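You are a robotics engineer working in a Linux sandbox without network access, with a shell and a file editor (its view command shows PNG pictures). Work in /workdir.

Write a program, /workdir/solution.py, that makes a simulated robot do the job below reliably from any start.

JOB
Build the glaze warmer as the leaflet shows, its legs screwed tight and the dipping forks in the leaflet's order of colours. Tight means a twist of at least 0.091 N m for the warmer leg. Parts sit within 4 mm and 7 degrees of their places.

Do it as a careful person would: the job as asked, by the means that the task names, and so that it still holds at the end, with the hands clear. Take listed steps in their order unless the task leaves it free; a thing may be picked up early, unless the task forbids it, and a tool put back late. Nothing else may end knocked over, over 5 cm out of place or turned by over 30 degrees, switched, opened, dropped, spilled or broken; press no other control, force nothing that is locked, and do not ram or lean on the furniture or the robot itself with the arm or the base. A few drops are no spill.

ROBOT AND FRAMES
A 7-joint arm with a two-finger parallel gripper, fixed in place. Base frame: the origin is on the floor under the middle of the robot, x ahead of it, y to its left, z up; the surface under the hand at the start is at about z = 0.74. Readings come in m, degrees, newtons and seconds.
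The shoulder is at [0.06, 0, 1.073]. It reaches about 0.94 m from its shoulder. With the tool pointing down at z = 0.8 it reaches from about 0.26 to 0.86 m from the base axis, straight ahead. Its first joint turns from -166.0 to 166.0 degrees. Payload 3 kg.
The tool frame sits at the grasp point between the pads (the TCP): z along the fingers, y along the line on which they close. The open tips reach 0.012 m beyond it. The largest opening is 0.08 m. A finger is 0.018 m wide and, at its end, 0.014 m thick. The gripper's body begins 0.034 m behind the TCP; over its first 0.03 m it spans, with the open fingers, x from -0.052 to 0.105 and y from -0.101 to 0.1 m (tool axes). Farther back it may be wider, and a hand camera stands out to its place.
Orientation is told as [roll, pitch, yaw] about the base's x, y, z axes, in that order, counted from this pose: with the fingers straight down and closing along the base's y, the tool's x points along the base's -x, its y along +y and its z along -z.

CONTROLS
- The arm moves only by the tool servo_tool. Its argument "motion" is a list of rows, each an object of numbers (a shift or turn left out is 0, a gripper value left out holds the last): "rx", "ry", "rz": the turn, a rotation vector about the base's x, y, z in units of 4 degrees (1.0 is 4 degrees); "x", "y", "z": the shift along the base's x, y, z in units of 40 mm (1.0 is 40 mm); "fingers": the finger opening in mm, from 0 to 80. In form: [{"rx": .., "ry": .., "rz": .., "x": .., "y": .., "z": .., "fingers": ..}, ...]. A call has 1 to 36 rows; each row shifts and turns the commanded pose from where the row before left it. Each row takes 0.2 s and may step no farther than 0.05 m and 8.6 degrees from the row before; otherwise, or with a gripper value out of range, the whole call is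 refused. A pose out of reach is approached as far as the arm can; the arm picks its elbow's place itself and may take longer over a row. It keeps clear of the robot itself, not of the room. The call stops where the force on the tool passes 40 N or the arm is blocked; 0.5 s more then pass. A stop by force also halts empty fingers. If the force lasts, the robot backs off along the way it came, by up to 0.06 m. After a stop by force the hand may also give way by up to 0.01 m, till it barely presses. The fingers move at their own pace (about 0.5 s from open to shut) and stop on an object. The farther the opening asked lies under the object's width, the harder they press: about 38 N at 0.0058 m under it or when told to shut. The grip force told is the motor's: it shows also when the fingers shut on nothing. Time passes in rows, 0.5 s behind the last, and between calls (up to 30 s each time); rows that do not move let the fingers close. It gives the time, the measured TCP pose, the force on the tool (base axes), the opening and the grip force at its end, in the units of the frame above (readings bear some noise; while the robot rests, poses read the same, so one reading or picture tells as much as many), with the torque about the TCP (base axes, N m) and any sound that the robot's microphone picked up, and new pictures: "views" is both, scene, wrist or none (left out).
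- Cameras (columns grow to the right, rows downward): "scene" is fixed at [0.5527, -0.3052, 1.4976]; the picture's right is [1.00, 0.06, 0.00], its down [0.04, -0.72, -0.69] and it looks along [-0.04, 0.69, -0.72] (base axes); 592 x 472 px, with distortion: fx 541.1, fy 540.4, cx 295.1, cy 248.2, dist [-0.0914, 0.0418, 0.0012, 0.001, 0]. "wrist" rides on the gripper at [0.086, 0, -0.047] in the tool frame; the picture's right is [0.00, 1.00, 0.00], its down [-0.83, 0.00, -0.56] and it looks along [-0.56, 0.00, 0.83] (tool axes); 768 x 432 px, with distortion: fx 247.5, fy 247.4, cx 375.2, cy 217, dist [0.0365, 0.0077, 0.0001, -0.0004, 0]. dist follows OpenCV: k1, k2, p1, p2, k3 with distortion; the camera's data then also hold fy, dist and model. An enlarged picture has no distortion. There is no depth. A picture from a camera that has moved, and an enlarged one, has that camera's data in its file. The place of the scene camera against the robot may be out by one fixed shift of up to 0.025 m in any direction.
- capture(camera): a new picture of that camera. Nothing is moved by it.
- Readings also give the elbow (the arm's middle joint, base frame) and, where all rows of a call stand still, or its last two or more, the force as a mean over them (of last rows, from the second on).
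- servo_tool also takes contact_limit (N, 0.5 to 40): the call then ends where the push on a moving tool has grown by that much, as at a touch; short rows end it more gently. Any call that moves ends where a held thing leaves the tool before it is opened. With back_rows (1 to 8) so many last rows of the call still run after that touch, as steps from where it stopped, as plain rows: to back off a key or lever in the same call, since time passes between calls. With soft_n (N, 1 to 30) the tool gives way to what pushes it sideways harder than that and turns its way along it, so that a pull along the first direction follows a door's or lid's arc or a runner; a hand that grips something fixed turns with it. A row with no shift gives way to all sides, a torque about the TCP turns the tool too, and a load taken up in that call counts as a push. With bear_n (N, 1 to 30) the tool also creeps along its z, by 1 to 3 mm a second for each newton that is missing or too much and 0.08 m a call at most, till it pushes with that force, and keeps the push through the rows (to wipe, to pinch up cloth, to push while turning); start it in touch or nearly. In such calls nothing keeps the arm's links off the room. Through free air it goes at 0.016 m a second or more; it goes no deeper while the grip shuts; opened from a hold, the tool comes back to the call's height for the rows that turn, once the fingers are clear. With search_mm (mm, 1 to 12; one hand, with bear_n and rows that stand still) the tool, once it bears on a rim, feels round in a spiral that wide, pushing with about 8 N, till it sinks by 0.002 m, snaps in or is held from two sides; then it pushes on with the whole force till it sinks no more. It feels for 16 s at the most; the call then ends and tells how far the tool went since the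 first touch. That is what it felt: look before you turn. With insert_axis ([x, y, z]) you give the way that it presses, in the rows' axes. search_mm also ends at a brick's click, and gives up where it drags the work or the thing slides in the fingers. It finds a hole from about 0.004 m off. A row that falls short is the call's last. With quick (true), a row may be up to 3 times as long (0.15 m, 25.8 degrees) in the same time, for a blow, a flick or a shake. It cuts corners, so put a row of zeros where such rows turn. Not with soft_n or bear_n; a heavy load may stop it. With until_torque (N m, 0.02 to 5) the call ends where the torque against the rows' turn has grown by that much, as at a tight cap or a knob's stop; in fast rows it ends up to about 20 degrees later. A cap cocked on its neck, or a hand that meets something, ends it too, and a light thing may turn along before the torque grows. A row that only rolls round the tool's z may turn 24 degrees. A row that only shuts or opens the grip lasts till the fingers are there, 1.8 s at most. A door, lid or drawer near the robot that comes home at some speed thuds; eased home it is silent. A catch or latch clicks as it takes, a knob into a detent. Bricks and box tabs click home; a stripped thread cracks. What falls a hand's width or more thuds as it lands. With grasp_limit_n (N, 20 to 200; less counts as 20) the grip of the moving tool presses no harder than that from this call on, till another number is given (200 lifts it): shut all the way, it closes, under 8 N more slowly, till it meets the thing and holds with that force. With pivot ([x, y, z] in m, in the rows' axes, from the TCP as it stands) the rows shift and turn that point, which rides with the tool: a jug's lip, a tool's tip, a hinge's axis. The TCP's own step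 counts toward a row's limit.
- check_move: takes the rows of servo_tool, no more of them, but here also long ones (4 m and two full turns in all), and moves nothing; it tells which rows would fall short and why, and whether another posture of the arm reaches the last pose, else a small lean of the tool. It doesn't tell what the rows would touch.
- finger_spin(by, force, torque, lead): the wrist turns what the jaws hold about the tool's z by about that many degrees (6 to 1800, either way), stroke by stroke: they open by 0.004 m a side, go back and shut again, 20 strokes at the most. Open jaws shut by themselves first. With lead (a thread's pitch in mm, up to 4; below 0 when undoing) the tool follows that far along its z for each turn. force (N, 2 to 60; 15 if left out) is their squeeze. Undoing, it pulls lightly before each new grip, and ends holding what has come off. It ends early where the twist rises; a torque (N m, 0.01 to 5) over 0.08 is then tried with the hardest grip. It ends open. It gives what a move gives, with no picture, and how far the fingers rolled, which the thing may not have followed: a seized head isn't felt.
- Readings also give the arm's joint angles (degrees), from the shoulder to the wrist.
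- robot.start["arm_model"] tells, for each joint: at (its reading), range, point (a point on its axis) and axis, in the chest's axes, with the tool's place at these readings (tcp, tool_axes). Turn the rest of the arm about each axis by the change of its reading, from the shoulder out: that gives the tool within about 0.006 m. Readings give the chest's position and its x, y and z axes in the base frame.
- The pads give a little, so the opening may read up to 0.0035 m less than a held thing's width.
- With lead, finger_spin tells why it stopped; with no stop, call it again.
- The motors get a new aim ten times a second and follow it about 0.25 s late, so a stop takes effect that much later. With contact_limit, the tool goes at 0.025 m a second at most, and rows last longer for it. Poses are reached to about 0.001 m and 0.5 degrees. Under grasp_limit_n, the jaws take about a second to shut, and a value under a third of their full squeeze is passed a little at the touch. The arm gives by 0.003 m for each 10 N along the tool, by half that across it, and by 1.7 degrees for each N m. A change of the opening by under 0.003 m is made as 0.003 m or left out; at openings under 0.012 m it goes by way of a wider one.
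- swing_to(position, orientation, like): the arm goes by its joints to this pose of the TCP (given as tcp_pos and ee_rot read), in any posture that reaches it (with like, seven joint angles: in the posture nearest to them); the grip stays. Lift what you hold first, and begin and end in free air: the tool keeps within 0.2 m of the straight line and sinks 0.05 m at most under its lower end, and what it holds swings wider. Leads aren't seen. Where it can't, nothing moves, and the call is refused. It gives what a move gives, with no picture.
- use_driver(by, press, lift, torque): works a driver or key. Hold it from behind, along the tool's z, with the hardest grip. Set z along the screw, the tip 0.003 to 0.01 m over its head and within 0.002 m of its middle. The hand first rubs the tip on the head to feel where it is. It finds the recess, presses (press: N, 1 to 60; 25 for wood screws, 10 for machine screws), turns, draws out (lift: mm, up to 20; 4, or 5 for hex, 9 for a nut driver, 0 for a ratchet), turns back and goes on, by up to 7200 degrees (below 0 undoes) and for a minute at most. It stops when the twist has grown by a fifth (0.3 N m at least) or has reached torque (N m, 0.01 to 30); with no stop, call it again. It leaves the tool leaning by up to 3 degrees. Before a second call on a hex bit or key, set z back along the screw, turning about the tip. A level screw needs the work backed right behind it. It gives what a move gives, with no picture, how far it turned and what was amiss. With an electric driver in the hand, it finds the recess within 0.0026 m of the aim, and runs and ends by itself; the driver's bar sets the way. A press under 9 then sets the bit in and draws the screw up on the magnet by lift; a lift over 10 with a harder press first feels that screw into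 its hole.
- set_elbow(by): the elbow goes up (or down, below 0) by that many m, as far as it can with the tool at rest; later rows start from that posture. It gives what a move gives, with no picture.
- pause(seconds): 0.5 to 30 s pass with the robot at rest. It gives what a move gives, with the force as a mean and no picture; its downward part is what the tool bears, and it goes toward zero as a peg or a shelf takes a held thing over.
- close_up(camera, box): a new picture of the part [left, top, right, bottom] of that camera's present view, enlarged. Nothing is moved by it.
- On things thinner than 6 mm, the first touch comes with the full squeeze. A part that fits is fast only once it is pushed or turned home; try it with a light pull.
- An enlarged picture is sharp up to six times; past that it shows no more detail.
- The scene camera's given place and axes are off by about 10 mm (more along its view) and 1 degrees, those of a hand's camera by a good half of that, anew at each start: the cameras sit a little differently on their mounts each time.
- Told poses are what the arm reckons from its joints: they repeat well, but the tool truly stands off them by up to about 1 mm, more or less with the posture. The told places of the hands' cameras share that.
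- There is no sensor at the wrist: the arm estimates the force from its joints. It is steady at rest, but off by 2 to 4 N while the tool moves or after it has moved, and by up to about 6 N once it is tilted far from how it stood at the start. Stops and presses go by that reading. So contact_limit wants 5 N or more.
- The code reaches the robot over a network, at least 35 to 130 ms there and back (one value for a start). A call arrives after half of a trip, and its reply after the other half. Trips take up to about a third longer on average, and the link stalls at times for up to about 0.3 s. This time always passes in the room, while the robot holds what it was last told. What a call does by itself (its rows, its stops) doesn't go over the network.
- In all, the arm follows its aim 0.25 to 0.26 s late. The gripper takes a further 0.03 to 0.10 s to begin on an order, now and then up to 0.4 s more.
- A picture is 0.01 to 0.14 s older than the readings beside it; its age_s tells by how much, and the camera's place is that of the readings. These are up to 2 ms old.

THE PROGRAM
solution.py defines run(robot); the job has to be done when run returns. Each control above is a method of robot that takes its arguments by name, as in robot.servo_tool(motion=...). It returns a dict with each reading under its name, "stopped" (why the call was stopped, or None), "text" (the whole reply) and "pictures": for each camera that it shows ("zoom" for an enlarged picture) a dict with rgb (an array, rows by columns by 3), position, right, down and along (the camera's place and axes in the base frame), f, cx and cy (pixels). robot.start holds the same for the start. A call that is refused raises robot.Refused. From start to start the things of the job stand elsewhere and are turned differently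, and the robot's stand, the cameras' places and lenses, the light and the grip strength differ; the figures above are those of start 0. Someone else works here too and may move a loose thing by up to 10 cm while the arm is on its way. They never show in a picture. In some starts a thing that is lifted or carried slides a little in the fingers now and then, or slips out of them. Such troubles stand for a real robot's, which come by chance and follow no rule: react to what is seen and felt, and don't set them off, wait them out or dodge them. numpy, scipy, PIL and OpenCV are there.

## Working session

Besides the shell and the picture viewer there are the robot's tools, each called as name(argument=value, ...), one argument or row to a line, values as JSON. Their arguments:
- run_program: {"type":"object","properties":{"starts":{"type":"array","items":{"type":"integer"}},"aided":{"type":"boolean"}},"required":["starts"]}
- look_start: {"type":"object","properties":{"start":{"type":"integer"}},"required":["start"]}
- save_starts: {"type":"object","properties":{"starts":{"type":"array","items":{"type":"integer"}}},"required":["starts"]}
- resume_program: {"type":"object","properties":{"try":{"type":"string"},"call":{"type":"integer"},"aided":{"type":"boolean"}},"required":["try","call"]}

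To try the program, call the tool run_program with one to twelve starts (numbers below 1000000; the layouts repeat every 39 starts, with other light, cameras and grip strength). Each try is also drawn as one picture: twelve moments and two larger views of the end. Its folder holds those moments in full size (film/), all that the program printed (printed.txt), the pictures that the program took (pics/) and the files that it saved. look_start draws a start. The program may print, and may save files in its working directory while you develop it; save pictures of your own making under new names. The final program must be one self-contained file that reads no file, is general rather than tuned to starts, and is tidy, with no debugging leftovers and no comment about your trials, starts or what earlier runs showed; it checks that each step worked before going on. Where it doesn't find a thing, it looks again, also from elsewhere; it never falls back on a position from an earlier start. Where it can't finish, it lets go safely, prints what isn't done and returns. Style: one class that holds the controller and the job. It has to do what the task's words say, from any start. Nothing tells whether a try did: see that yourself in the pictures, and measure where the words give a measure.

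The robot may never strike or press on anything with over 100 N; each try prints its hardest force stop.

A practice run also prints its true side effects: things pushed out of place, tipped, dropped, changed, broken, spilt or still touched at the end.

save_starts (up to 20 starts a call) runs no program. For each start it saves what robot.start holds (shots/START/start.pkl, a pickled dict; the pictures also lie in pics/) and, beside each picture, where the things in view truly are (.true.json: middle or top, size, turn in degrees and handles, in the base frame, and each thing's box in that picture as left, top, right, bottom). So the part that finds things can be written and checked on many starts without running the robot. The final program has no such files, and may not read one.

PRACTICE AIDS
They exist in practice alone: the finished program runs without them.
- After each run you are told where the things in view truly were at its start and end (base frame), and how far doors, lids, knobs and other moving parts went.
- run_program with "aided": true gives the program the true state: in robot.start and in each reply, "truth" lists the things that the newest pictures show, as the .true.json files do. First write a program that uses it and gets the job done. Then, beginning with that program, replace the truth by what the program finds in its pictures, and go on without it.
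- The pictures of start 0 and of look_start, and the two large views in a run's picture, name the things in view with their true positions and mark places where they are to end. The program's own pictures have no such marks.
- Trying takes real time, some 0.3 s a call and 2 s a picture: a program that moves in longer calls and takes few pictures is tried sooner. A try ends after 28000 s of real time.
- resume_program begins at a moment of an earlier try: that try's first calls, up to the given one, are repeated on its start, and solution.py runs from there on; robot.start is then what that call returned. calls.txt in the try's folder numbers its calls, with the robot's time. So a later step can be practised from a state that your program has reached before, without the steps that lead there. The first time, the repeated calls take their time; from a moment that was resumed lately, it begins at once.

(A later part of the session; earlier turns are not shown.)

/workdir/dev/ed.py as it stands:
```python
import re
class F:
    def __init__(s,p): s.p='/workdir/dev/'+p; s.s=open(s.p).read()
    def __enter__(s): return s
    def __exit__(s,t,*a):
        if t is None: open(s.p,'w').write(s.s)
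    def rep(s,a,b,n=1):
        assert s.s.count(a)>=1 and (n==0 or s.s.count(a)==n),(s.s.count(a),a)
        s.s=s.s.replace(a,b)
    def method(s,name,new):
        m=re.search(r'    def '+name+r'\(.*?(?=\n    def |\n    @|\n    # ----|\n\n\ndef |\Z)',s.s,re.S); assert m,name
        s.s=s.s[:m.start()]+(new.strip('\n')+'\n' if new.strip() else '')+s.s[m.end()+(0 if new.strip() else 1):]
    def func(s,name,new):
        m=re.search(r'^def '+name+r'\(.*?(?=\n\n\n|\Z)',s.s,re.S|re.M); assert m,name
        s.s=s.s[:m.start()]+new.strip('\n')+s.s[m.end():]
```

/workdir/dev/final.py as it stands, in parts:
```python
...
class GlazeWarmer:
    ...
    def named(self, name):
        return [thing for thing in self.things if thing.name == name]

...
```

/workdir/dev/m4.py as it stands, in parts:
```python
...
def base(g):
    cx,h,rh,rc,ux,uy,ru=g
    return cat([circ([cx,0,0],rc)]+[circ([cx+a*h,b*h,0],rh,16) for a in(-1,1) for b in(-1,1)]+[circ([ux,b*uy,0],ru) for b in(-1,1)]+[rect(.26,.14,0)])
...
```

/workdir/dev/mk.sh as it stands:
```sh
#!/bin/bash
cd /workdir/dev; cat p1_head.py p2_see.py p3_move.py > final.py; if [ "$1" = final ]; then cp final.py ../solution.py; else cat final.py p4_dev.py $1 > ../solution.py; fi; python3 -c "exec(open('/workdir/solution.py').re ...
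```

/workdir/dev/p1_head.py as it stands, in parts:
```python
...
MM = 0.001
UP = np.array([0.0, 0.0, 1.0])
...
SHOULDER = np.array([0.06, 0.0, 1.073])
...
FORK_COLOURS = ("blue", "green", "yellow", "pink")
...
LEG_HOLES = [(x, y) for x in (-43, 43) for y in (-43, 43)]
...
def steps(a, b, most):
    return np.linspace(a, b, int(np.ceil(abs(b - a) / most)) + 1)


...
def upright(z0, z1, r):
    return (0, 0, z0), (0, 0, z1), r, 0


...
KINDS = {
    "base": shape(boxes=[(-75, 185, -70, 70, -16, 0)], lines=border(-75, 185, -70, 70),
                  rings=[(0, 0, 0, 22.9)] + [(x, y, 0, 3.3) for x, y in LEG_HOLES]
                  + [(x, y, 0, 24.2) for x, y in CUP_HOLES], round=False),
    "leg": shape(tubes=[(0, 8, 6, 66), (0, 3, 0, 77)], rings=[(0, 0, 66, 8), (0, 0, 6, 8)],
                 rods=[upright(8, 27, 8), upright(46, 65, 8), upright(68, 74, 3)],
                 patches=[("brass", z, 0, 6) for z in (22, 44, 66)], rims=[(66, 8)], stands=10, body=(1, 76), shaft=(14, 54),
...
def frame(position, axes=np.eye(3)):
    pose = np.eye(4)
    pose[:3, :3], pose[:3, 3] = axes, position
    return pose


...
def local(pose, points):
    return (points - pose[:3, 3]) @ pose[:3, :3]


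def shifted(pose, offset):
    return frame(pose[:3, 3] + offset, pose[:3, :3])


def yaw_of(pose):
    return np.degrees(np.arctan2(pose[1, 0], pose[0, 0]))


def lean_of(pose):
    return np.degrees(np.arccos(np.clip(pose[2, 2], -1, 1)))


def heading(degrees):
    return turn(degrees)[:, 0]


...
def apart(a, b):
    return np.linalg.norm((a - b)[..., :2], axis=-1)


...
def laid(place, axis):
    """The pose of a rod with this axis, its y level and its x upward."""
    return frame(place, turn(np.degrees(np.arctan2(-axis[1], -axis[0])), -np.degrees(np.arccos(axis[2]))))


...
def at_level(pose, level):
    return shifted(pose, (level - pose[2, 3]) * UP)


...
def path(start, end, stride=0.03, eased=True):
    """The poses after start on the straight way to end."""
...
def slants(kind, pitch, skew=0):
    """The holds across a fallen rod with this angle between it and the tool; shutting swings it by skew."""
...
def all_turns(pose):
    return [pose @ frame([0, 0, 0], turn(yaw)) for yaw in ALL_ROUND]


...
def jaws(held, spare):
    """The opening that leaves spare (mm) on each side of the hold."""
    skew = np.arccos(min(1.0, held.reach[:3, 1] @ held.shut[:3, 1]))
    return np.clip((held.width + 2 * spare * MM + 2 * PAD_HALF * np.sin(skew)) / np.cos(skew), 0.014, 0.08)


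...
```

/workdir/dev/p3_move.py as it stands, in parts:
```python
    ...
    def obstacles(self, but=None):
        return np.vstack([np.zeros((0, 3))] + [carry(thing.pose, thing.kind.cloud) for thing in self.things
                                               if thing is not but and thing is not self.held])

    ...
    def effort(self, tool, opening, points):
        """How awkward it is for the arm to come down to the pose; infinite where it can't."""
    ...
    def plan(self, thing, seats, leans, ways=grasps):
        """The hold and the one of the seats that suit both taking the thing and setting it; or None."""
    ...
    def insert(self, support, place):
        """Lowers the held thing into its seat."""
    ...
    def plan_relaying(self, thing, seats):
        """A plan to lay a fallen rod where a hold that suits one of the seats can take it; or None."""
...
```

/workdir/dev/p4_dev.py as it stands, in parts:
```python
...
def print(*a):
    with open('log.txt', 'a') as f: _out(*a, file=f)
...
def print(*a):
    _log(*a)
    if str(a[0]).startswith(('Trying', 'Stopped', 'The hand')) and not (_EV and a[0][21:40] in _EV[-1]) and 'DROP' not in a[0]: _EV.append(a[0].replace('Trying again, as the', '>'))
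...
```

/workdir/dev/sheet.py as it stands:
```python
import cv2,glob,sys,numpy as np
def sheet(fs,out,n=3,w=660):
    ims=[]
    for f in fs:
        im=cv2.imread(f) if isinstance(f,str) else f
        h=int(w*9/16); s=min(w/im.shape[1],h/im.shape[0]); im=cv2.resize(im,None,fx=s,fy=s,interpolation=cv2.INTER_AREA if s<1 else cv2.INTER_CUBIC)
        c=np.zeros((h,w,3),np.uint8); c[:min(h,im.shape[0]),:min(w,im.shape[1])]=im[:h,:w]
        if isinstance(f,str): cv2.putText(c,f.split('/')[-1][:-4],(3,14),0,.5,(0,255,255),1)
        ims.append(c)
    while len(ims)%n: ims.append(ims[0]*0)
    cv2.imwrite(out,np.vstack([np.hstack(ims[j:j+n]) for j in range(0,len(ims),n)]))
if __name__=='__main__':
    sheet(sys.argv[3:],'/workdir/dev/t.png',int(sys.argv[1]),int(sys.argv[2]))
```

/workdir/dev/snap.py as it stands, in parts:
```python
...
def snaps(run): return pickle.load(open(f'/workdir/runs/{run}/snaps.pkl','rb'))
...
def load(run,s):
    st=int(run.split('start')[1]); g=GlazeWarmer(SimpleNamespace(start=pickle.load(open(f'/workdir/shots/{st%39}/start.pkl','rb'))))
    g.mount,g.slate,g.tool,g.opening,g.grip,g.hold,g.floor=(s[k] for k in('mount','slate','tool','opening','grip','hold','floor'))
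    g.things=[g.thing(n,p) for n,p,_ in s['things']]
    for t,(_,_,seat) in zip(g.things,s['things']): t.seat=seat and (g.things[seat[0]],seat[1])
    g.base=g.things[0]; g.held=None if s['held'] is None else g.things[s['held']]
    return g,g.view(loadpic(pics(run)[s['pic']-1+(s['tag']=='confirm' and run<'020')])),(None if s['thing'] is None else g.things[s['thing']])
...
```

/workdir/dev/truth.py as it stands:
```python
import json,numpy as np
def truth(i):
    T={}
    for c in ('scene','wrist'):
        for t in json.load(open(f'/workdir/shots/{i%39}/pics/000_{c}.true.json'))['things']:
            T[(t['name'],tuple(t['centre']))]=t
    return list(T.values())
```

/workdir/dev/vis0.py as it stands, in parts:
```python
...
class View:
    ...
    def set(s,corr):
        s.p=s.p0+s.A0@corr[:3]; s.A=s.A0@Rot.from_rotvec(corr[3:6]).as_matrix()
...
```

View /workdir/dev/t.png

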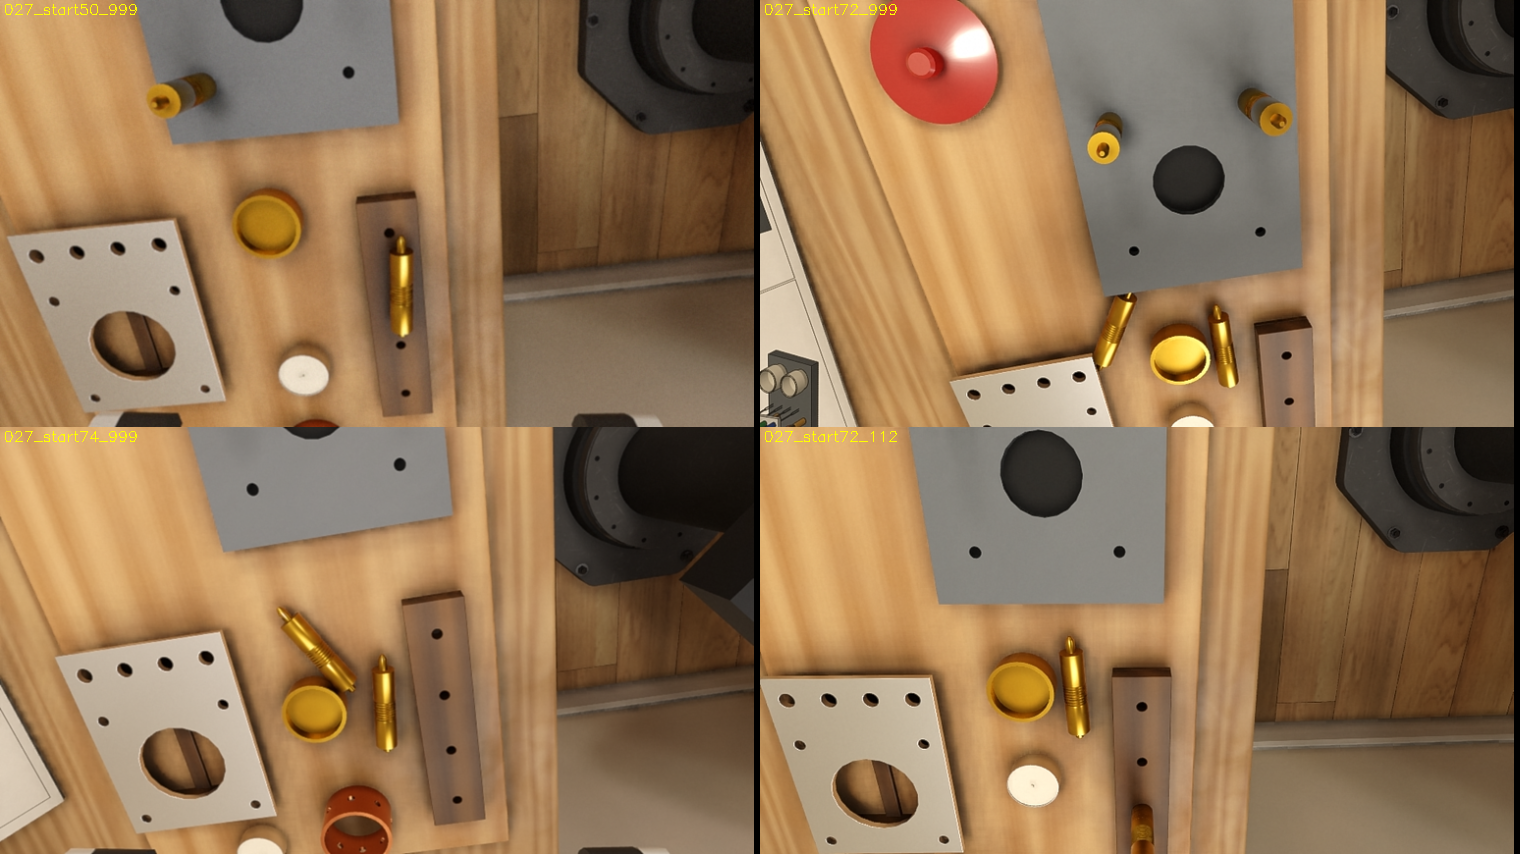

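```bash
cd /workdir/dev; cat > /tmp/t2.py <<'EOF'
import sys; sys.path.insert(0,'/workdir/dev')
from snap import *
run='027_start50'
s=[x for x in snaps(run) if x['tag']=='relay'][-1]
g,v,t=load(run,s)
print(t.pose[:3,3],lean_of(t.pose),[(o.name,np.round(local(g.base.pose,o.pose[:3,3])*1000)) for o in g.things])
pts=g.obstacles(but=t)
for x,y in LEG_HOLES:
  seats=all_turns(g.base.pose@frame(MM*np.array([x,y,-3.])))
  for lean in (-45,-50,-55,-40,-35,45,55):
    for h in slants(t.kind,lean)[-1:]:
        e=[g.effort(se@h.shut,jaws(h,3),pts) for se in seats]
        print((x,y),lean,'best',round(min(e),1),'n',sum(np.isfinite(e)),end=' | ')
  print()
EOF
python3 /tmp/t2.py; tail -22 ../runs/027_start50/log.txt | cut -c1-150 | head -12; python3 sheet.py 2 760 ../runs/027_start72/o0{58,60,62,64}_slid.jpg
```

```text
[0.33 0.54 0.78] 90.73966124297397 [('base', array([0., 0., 0.])), ('leaflet', array([-73., 276., -26.])), ('blue fork', array([349., -55.,  -9.])), ('green fork', array([259., -56.,  -9.])), ('yellow fork', array([394., -54.,  -9.])), ('pink fork', array([304., -55.,  -9.])), ('pot', array([340., 185., -16.])), ('cup', array([266.,  39., -17.])), ('cup', array([344.,  33., -16.])), ('screen', array([-342.,   21.,  -17.])), ('lid', array([ 90., 145., -17.])), ('holder', array([-135.,   22.,  -16.])), ('tealight', array([-257.,   17.,  -17.])), ('plate', array([-218.,  136.,    3.])), ('leg rack', array([-214.,  -58.,  -16.])), ('fork rack', array([326., -55., -16.])), ('plate rest', array([-218.,  136.,  -16.])), ('leg', array([43., 43., -6.])), ('leg', array([ 43., -43.,  -6.])), ('leg', array([-43.,  43.,  -6.])), ('leg', array([-223.,  -60.,    9.]))]
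(-43, -43) -45 best 18.0 n 2 | (-43, -43) -50 best inf n 0 | (-43, -43) -55 best inf n 0 | (-43, -43) -40 best 11.1 n 5 | (-43, -43) -35 best 4.0 n 5 | (-43, -43) 45 best 1.7 n 9 | (-43, -43) 55 best 1.7 n 8 | 
(-43, 43) -45 best 20.0 n 1 | (-43, 43) -50 best inf n 0 | (-43, 43) -55 best inf n 0 | (-43, 43) -40 best 19.2 n 5 | (-43, 43) -35 best 19.2 n 5 | (-43, 43) 45 best 19.1 n 10 | (-43, 43) 55 best 19.1 n 8 | 
(43, -43) -45 best 19.0 n 9 | (43, -43) -50 best 19.0 n 3 | (43, -43) -55 best 19.0 n 3 | (43, -43) -40 best 19.0 n 12 | (43, -43) -35 best 19.0 n 11 | (43, -43) 45 best 19.1 n 10 | (43, -43) 55 best 19.1 n 8 | 
(43, 43) -45 best 19.3 n 6 | (43, 43) -50 best 27.7 n 1 | (43, 43) -55 best inf n 0 | (43, 43) -40 best 19.2 n 9 | (43, 43) -35 best 19.3 n 9 | (43, 43) 45 best 19.1 n 5 | (43, 43) 55 best 19.1 n 4 | 
!!track_base from [523.8 423.4 767.5] yaw -46.5 lean 0.0
   #283 t833 servo_tool 2 {} -> [ 542.1  364.7 1062.2] [-0.1, 20.4, 43.8] F[-0.5, -0.5, 1.1] T[0.19, -0.15, 0.11] w79.6 J[22 25 20 84 -9 92 -1]
   #284 close_up {'camera': 'wrist', 'box': [142, 71, 605, 332]}
!!base [523.8 423.7 767.5] yaw -46.5 lean 0.0
  plan leg None
!!relay
  spot False
Trying again, as the leg can't be reached.
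   #285 t846 servo_tool 1 {} -> [ 542.1  364.7 1062.5] [-0.1, 20.3, 43.8] F[-0.6, -0.7, 1.1] T[0.21, -0.15, 0.11] w79.6 J[22 25 20 84 -9 92 -1]
   #286 t846 servo_tool 1 {} -> [ 542.1  364.7 1062.5] [-0.1, 20.3, 43.8] F[-0.5, -0.7, 1.1] T[0.21, -0.15, 0.1] w79.6 J[22 25 20 84 -9 92 -1]
!!track_base from [523.8 423.7 767.5] yaw -46.5 lean 0.0
   #287 t848 servo_tool 2 {} -> [ 541.3  364.9 1062.8] [0.1, 19.9, 43.4] F[0.0, -1.4, 1.1] T[0.31, -0.16, 0.1] w79.6
```

View /workdir/dev/t.png

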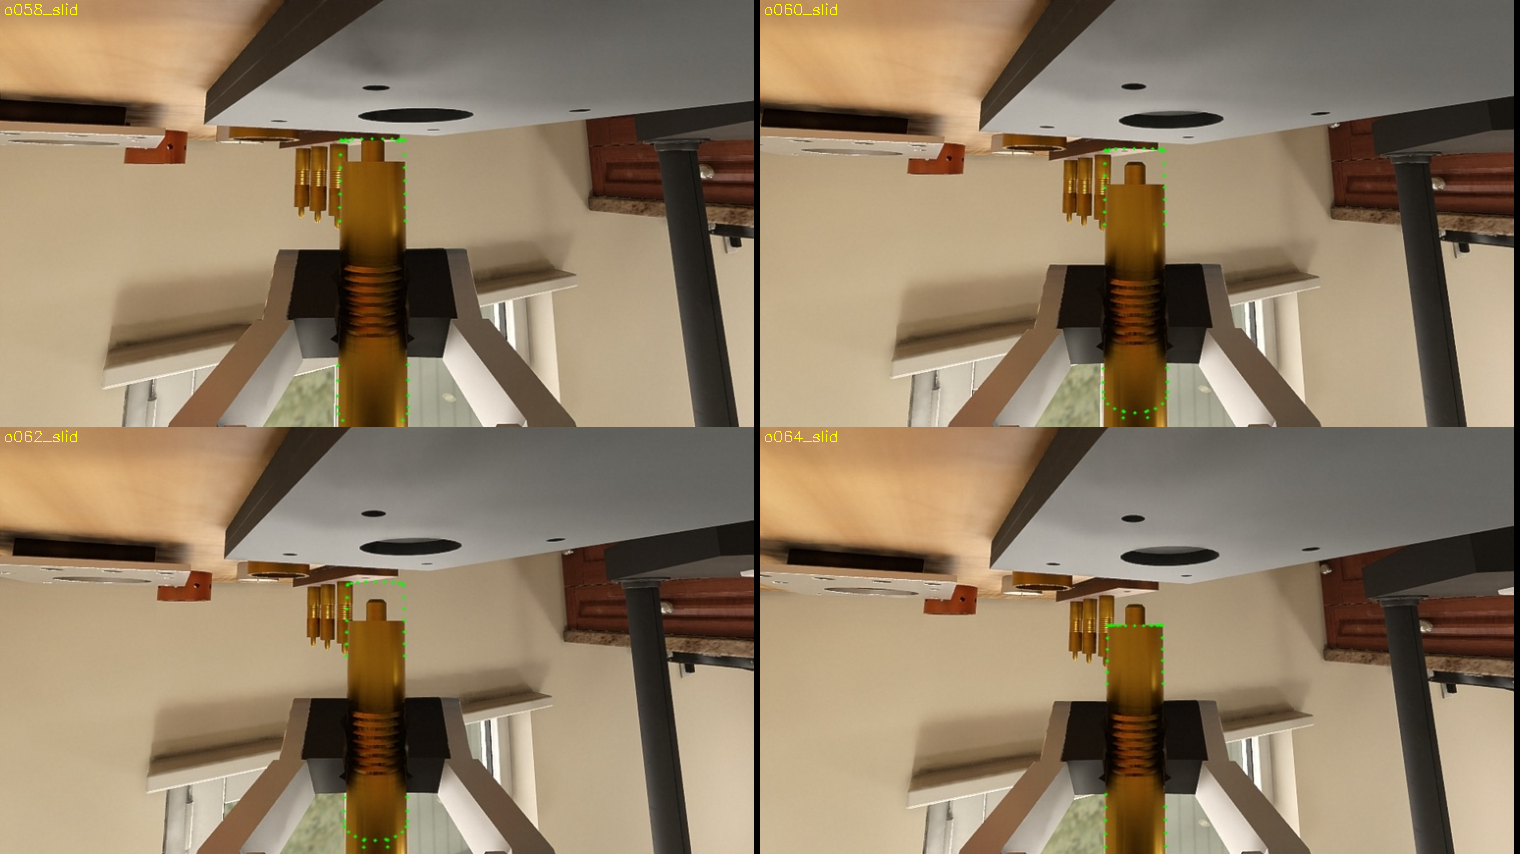

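```bash
cd /workdir/dev; cat > /tmp/e1.py <<'EOF'
import sys; sys.path.insert(0,'/workdir/dev')
from ed import F
with F('p1_head.py') as f:
    f.rep('''rings=[(0, 0, 66, 8), (0, 0, 6, 8)],
                 rods=[upright(8, 27, 8), upright(46, 65, 8), upright(68, 74, 3)],''','''rings=[(0, 0, 66, 8), (0, 0, 6, 8), (0, 0, 0, 2.4)],
                 rods=[upright(1, 5.5, 3), upright(8, 27, 8), upright(46, 65, 8), upright(68, 74, 3)],''')
EOF
python3 /tmp/e1.py; ./mk.sh; cat > f5.py <<'EOF'
import sys; sys.path.insert(0,'/workdir/dev')
from snap import *
from multiprocessing import Pool
def one(run):
    out=[]; seen=set()
    for s in snaps(run):
        if s['tag']!='settle' or s['thing'] is None: continue
        name=s['things'][s['thing']][0]; n=sum(bool(x[2]) for x in s['things'])
        if not KINDS[name].slim or n in seen or s['things'][s['thing']][2]: continue
        seen.add(n); g,v,t=load(run,s); g.fork_order=list(FORK_COLOURS)
        nm,sup,place=g.steps()[n]; support=g.named(sup)[0]
        seats=all_turns(support.pose@shifted(place,t.kind.drop*MM*UP))
        t.pose=laid(at_level(t.pose,g.board+.008)[:3,3]+0.06*heading(g.outward),heading(0))
        res=[]
        fs=g.free_spot
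        def spy(th,*needs): r=fs(th,*needs); res.append((r,needs)); return None
        g.free_spot=spy; t0=time.time(); g.plan_relaying(t,seats); dt=time.time()-t0
        if not res: out.append('nohold')
        elif res[0][0] is None: out.append(f'NOSPOT/{dt:.0f}')
        else:
            t.pose=res[0][0]; p=g.plan(t,seats,(45,40,50,35,55,25,15),slants); pts=g.obstacles(but=t)
            out.append(f"{g.effort(t.pose@p[0].reach,jaws(p[0],5),pts)+g.effort(p[1]@p[0].shut,jaws(p[0],3),pts):.0f}/{dt:.0f}" if p else 'NOPLAN')
    return run,round(apart(g.middle,SHOULDER),2),round(yaw_of(g.base.pose)),out
if __name__=='__main__':
    runs=[f.split('/')[-2] for f in sorted(glob.glob('/workdir/runs/02[16]*/snaps.pkl'))][:int(sys.argv[1])]
    with Pool(2) as p:
        for r in p.imap(one,runs): print(*r,flush=True)
EOF
timeout 560 python3 f5.py 24
```

```text
1592 ../solution.py
021_start15 0.48 -45 ['7/23', '4/22', '6/20', '13/14', '3/8', '6/7', '6/7', '6/7']
021_start16 0.53 -45 ['6/17', '7/17', '10/16', '23/12', '3/17', '5/21', '5/14', '5/17']
021_start17 0.53 -44 ['5/17', '3/16', '9/17', '16/12', '3/21', '5/30', '5/20', '5/27']
021_start18 0.52 -46 ['7/20', '4/22', '6/20', '14/13', '3/30', '6/37', '5/25', '5/32']
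021_start19 0.58 -45 ['7/11', '4/13', '22/16', '23/11', '5/17', '8/22', '8/17', '16/23']
021_start20 0.49 -46 ['6/17']
```

```bash
cd /workdir; ls; ls dev; wc -l dev/p*.py solution.py; cat dev/mk.sh; cat dev/x4.py; cat dev/x5.py
```

```text
dev
pics
runs
shots
solution.py
start0
bak2
bak3
bak4
corr0.npy
d1.py
d2.py
d3.py
ed.py
f1.py
f2.py
f3.py
f4.py
f5.py
final.py
g1.py
lg.sh
lib0.py
m1.py
m2.py
m3.py
m4.py
m5.py
m6.py
m7.py
m_scene_0.png
m_scene_12.png
m_scene_24.png
m_scene_36.png
m_wrist_0.png
m_wrist_15.png
m_wrist_30.png
mk.sh
mont.py
off1.py
p1_head.py
p2_see.py
p3_move.py
p4_dev.py
r1.py
s1.py
sheet.py
slides.py
snap.py
sol_keep.py
spins.py
t.png
t2.png
truth.py
vis0.py
x1.py
x2.py
x3.py
x4.py
x5.py
   523 dev/p1_head.py
   354 dev/p2_see.py
   610 dev/p3_move.py
   105 dev/p4_dev.py
  1592 solution.py
  3184 total
#!/bin/bash
cd /workdir/dev; cat p1_head.py p2_see.py p3_move.py > final.py; if [ "$1" = final ]; then cp final.py ../solution.py; else cat final.py p4_dev.py $1 > ../solution.py; fi; python3 -c "exec(open('/workdir/solution.py').read())" && wc -l ../solution.py

_DROP = lambda t: t.kind.slim
_line_up = GlazeWarmer.line_up
_done = set()
def _lu(self, support, place):
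    thing = self.held; key = (thing.name, sum(bool(t.seat) for t in self.things))
    if _DROP(thing) and key not in _done and support is not self.ground:
        _done.add(key); rng = np.random.default_rng(int(abs(self.tool[0,3])*1e6))
        poses = [self.tool]
        for goal in self.route(self.over(support.pose @ place)): poses += path(poses[-1], goal)
        rows = [row_between(a, b) for a, b in zip(poses, poses[1:])]
        k = int(len(rows) * rng.uniform(.15, .9)); rows[k]['fingers'] = min(80, self.opening / MM + 12); rows = rows[:k+2]
        for i in range(0, len(rows), 36): self.note(self.robot.servo_tool(motion=rows[i:i+36]))
        self.held = None; self.lose(thing, 'DROP')
    return _line_up(self, support, place)
GlazeWarmer.line_up = _lu
_steps = GlazeWarmer.steps
def _build(self):
    try:
        self.find_base(); self.read_leaflet(); self.survey(); self.note_racks()
        for name, support, place in _steps(self)[:4]: self.fit(name, self.named(support)[0], place)
    except RuntimeError as e: print('Stopped', e)
    self.free_hand()
GlazeWarmer.build = _build
```

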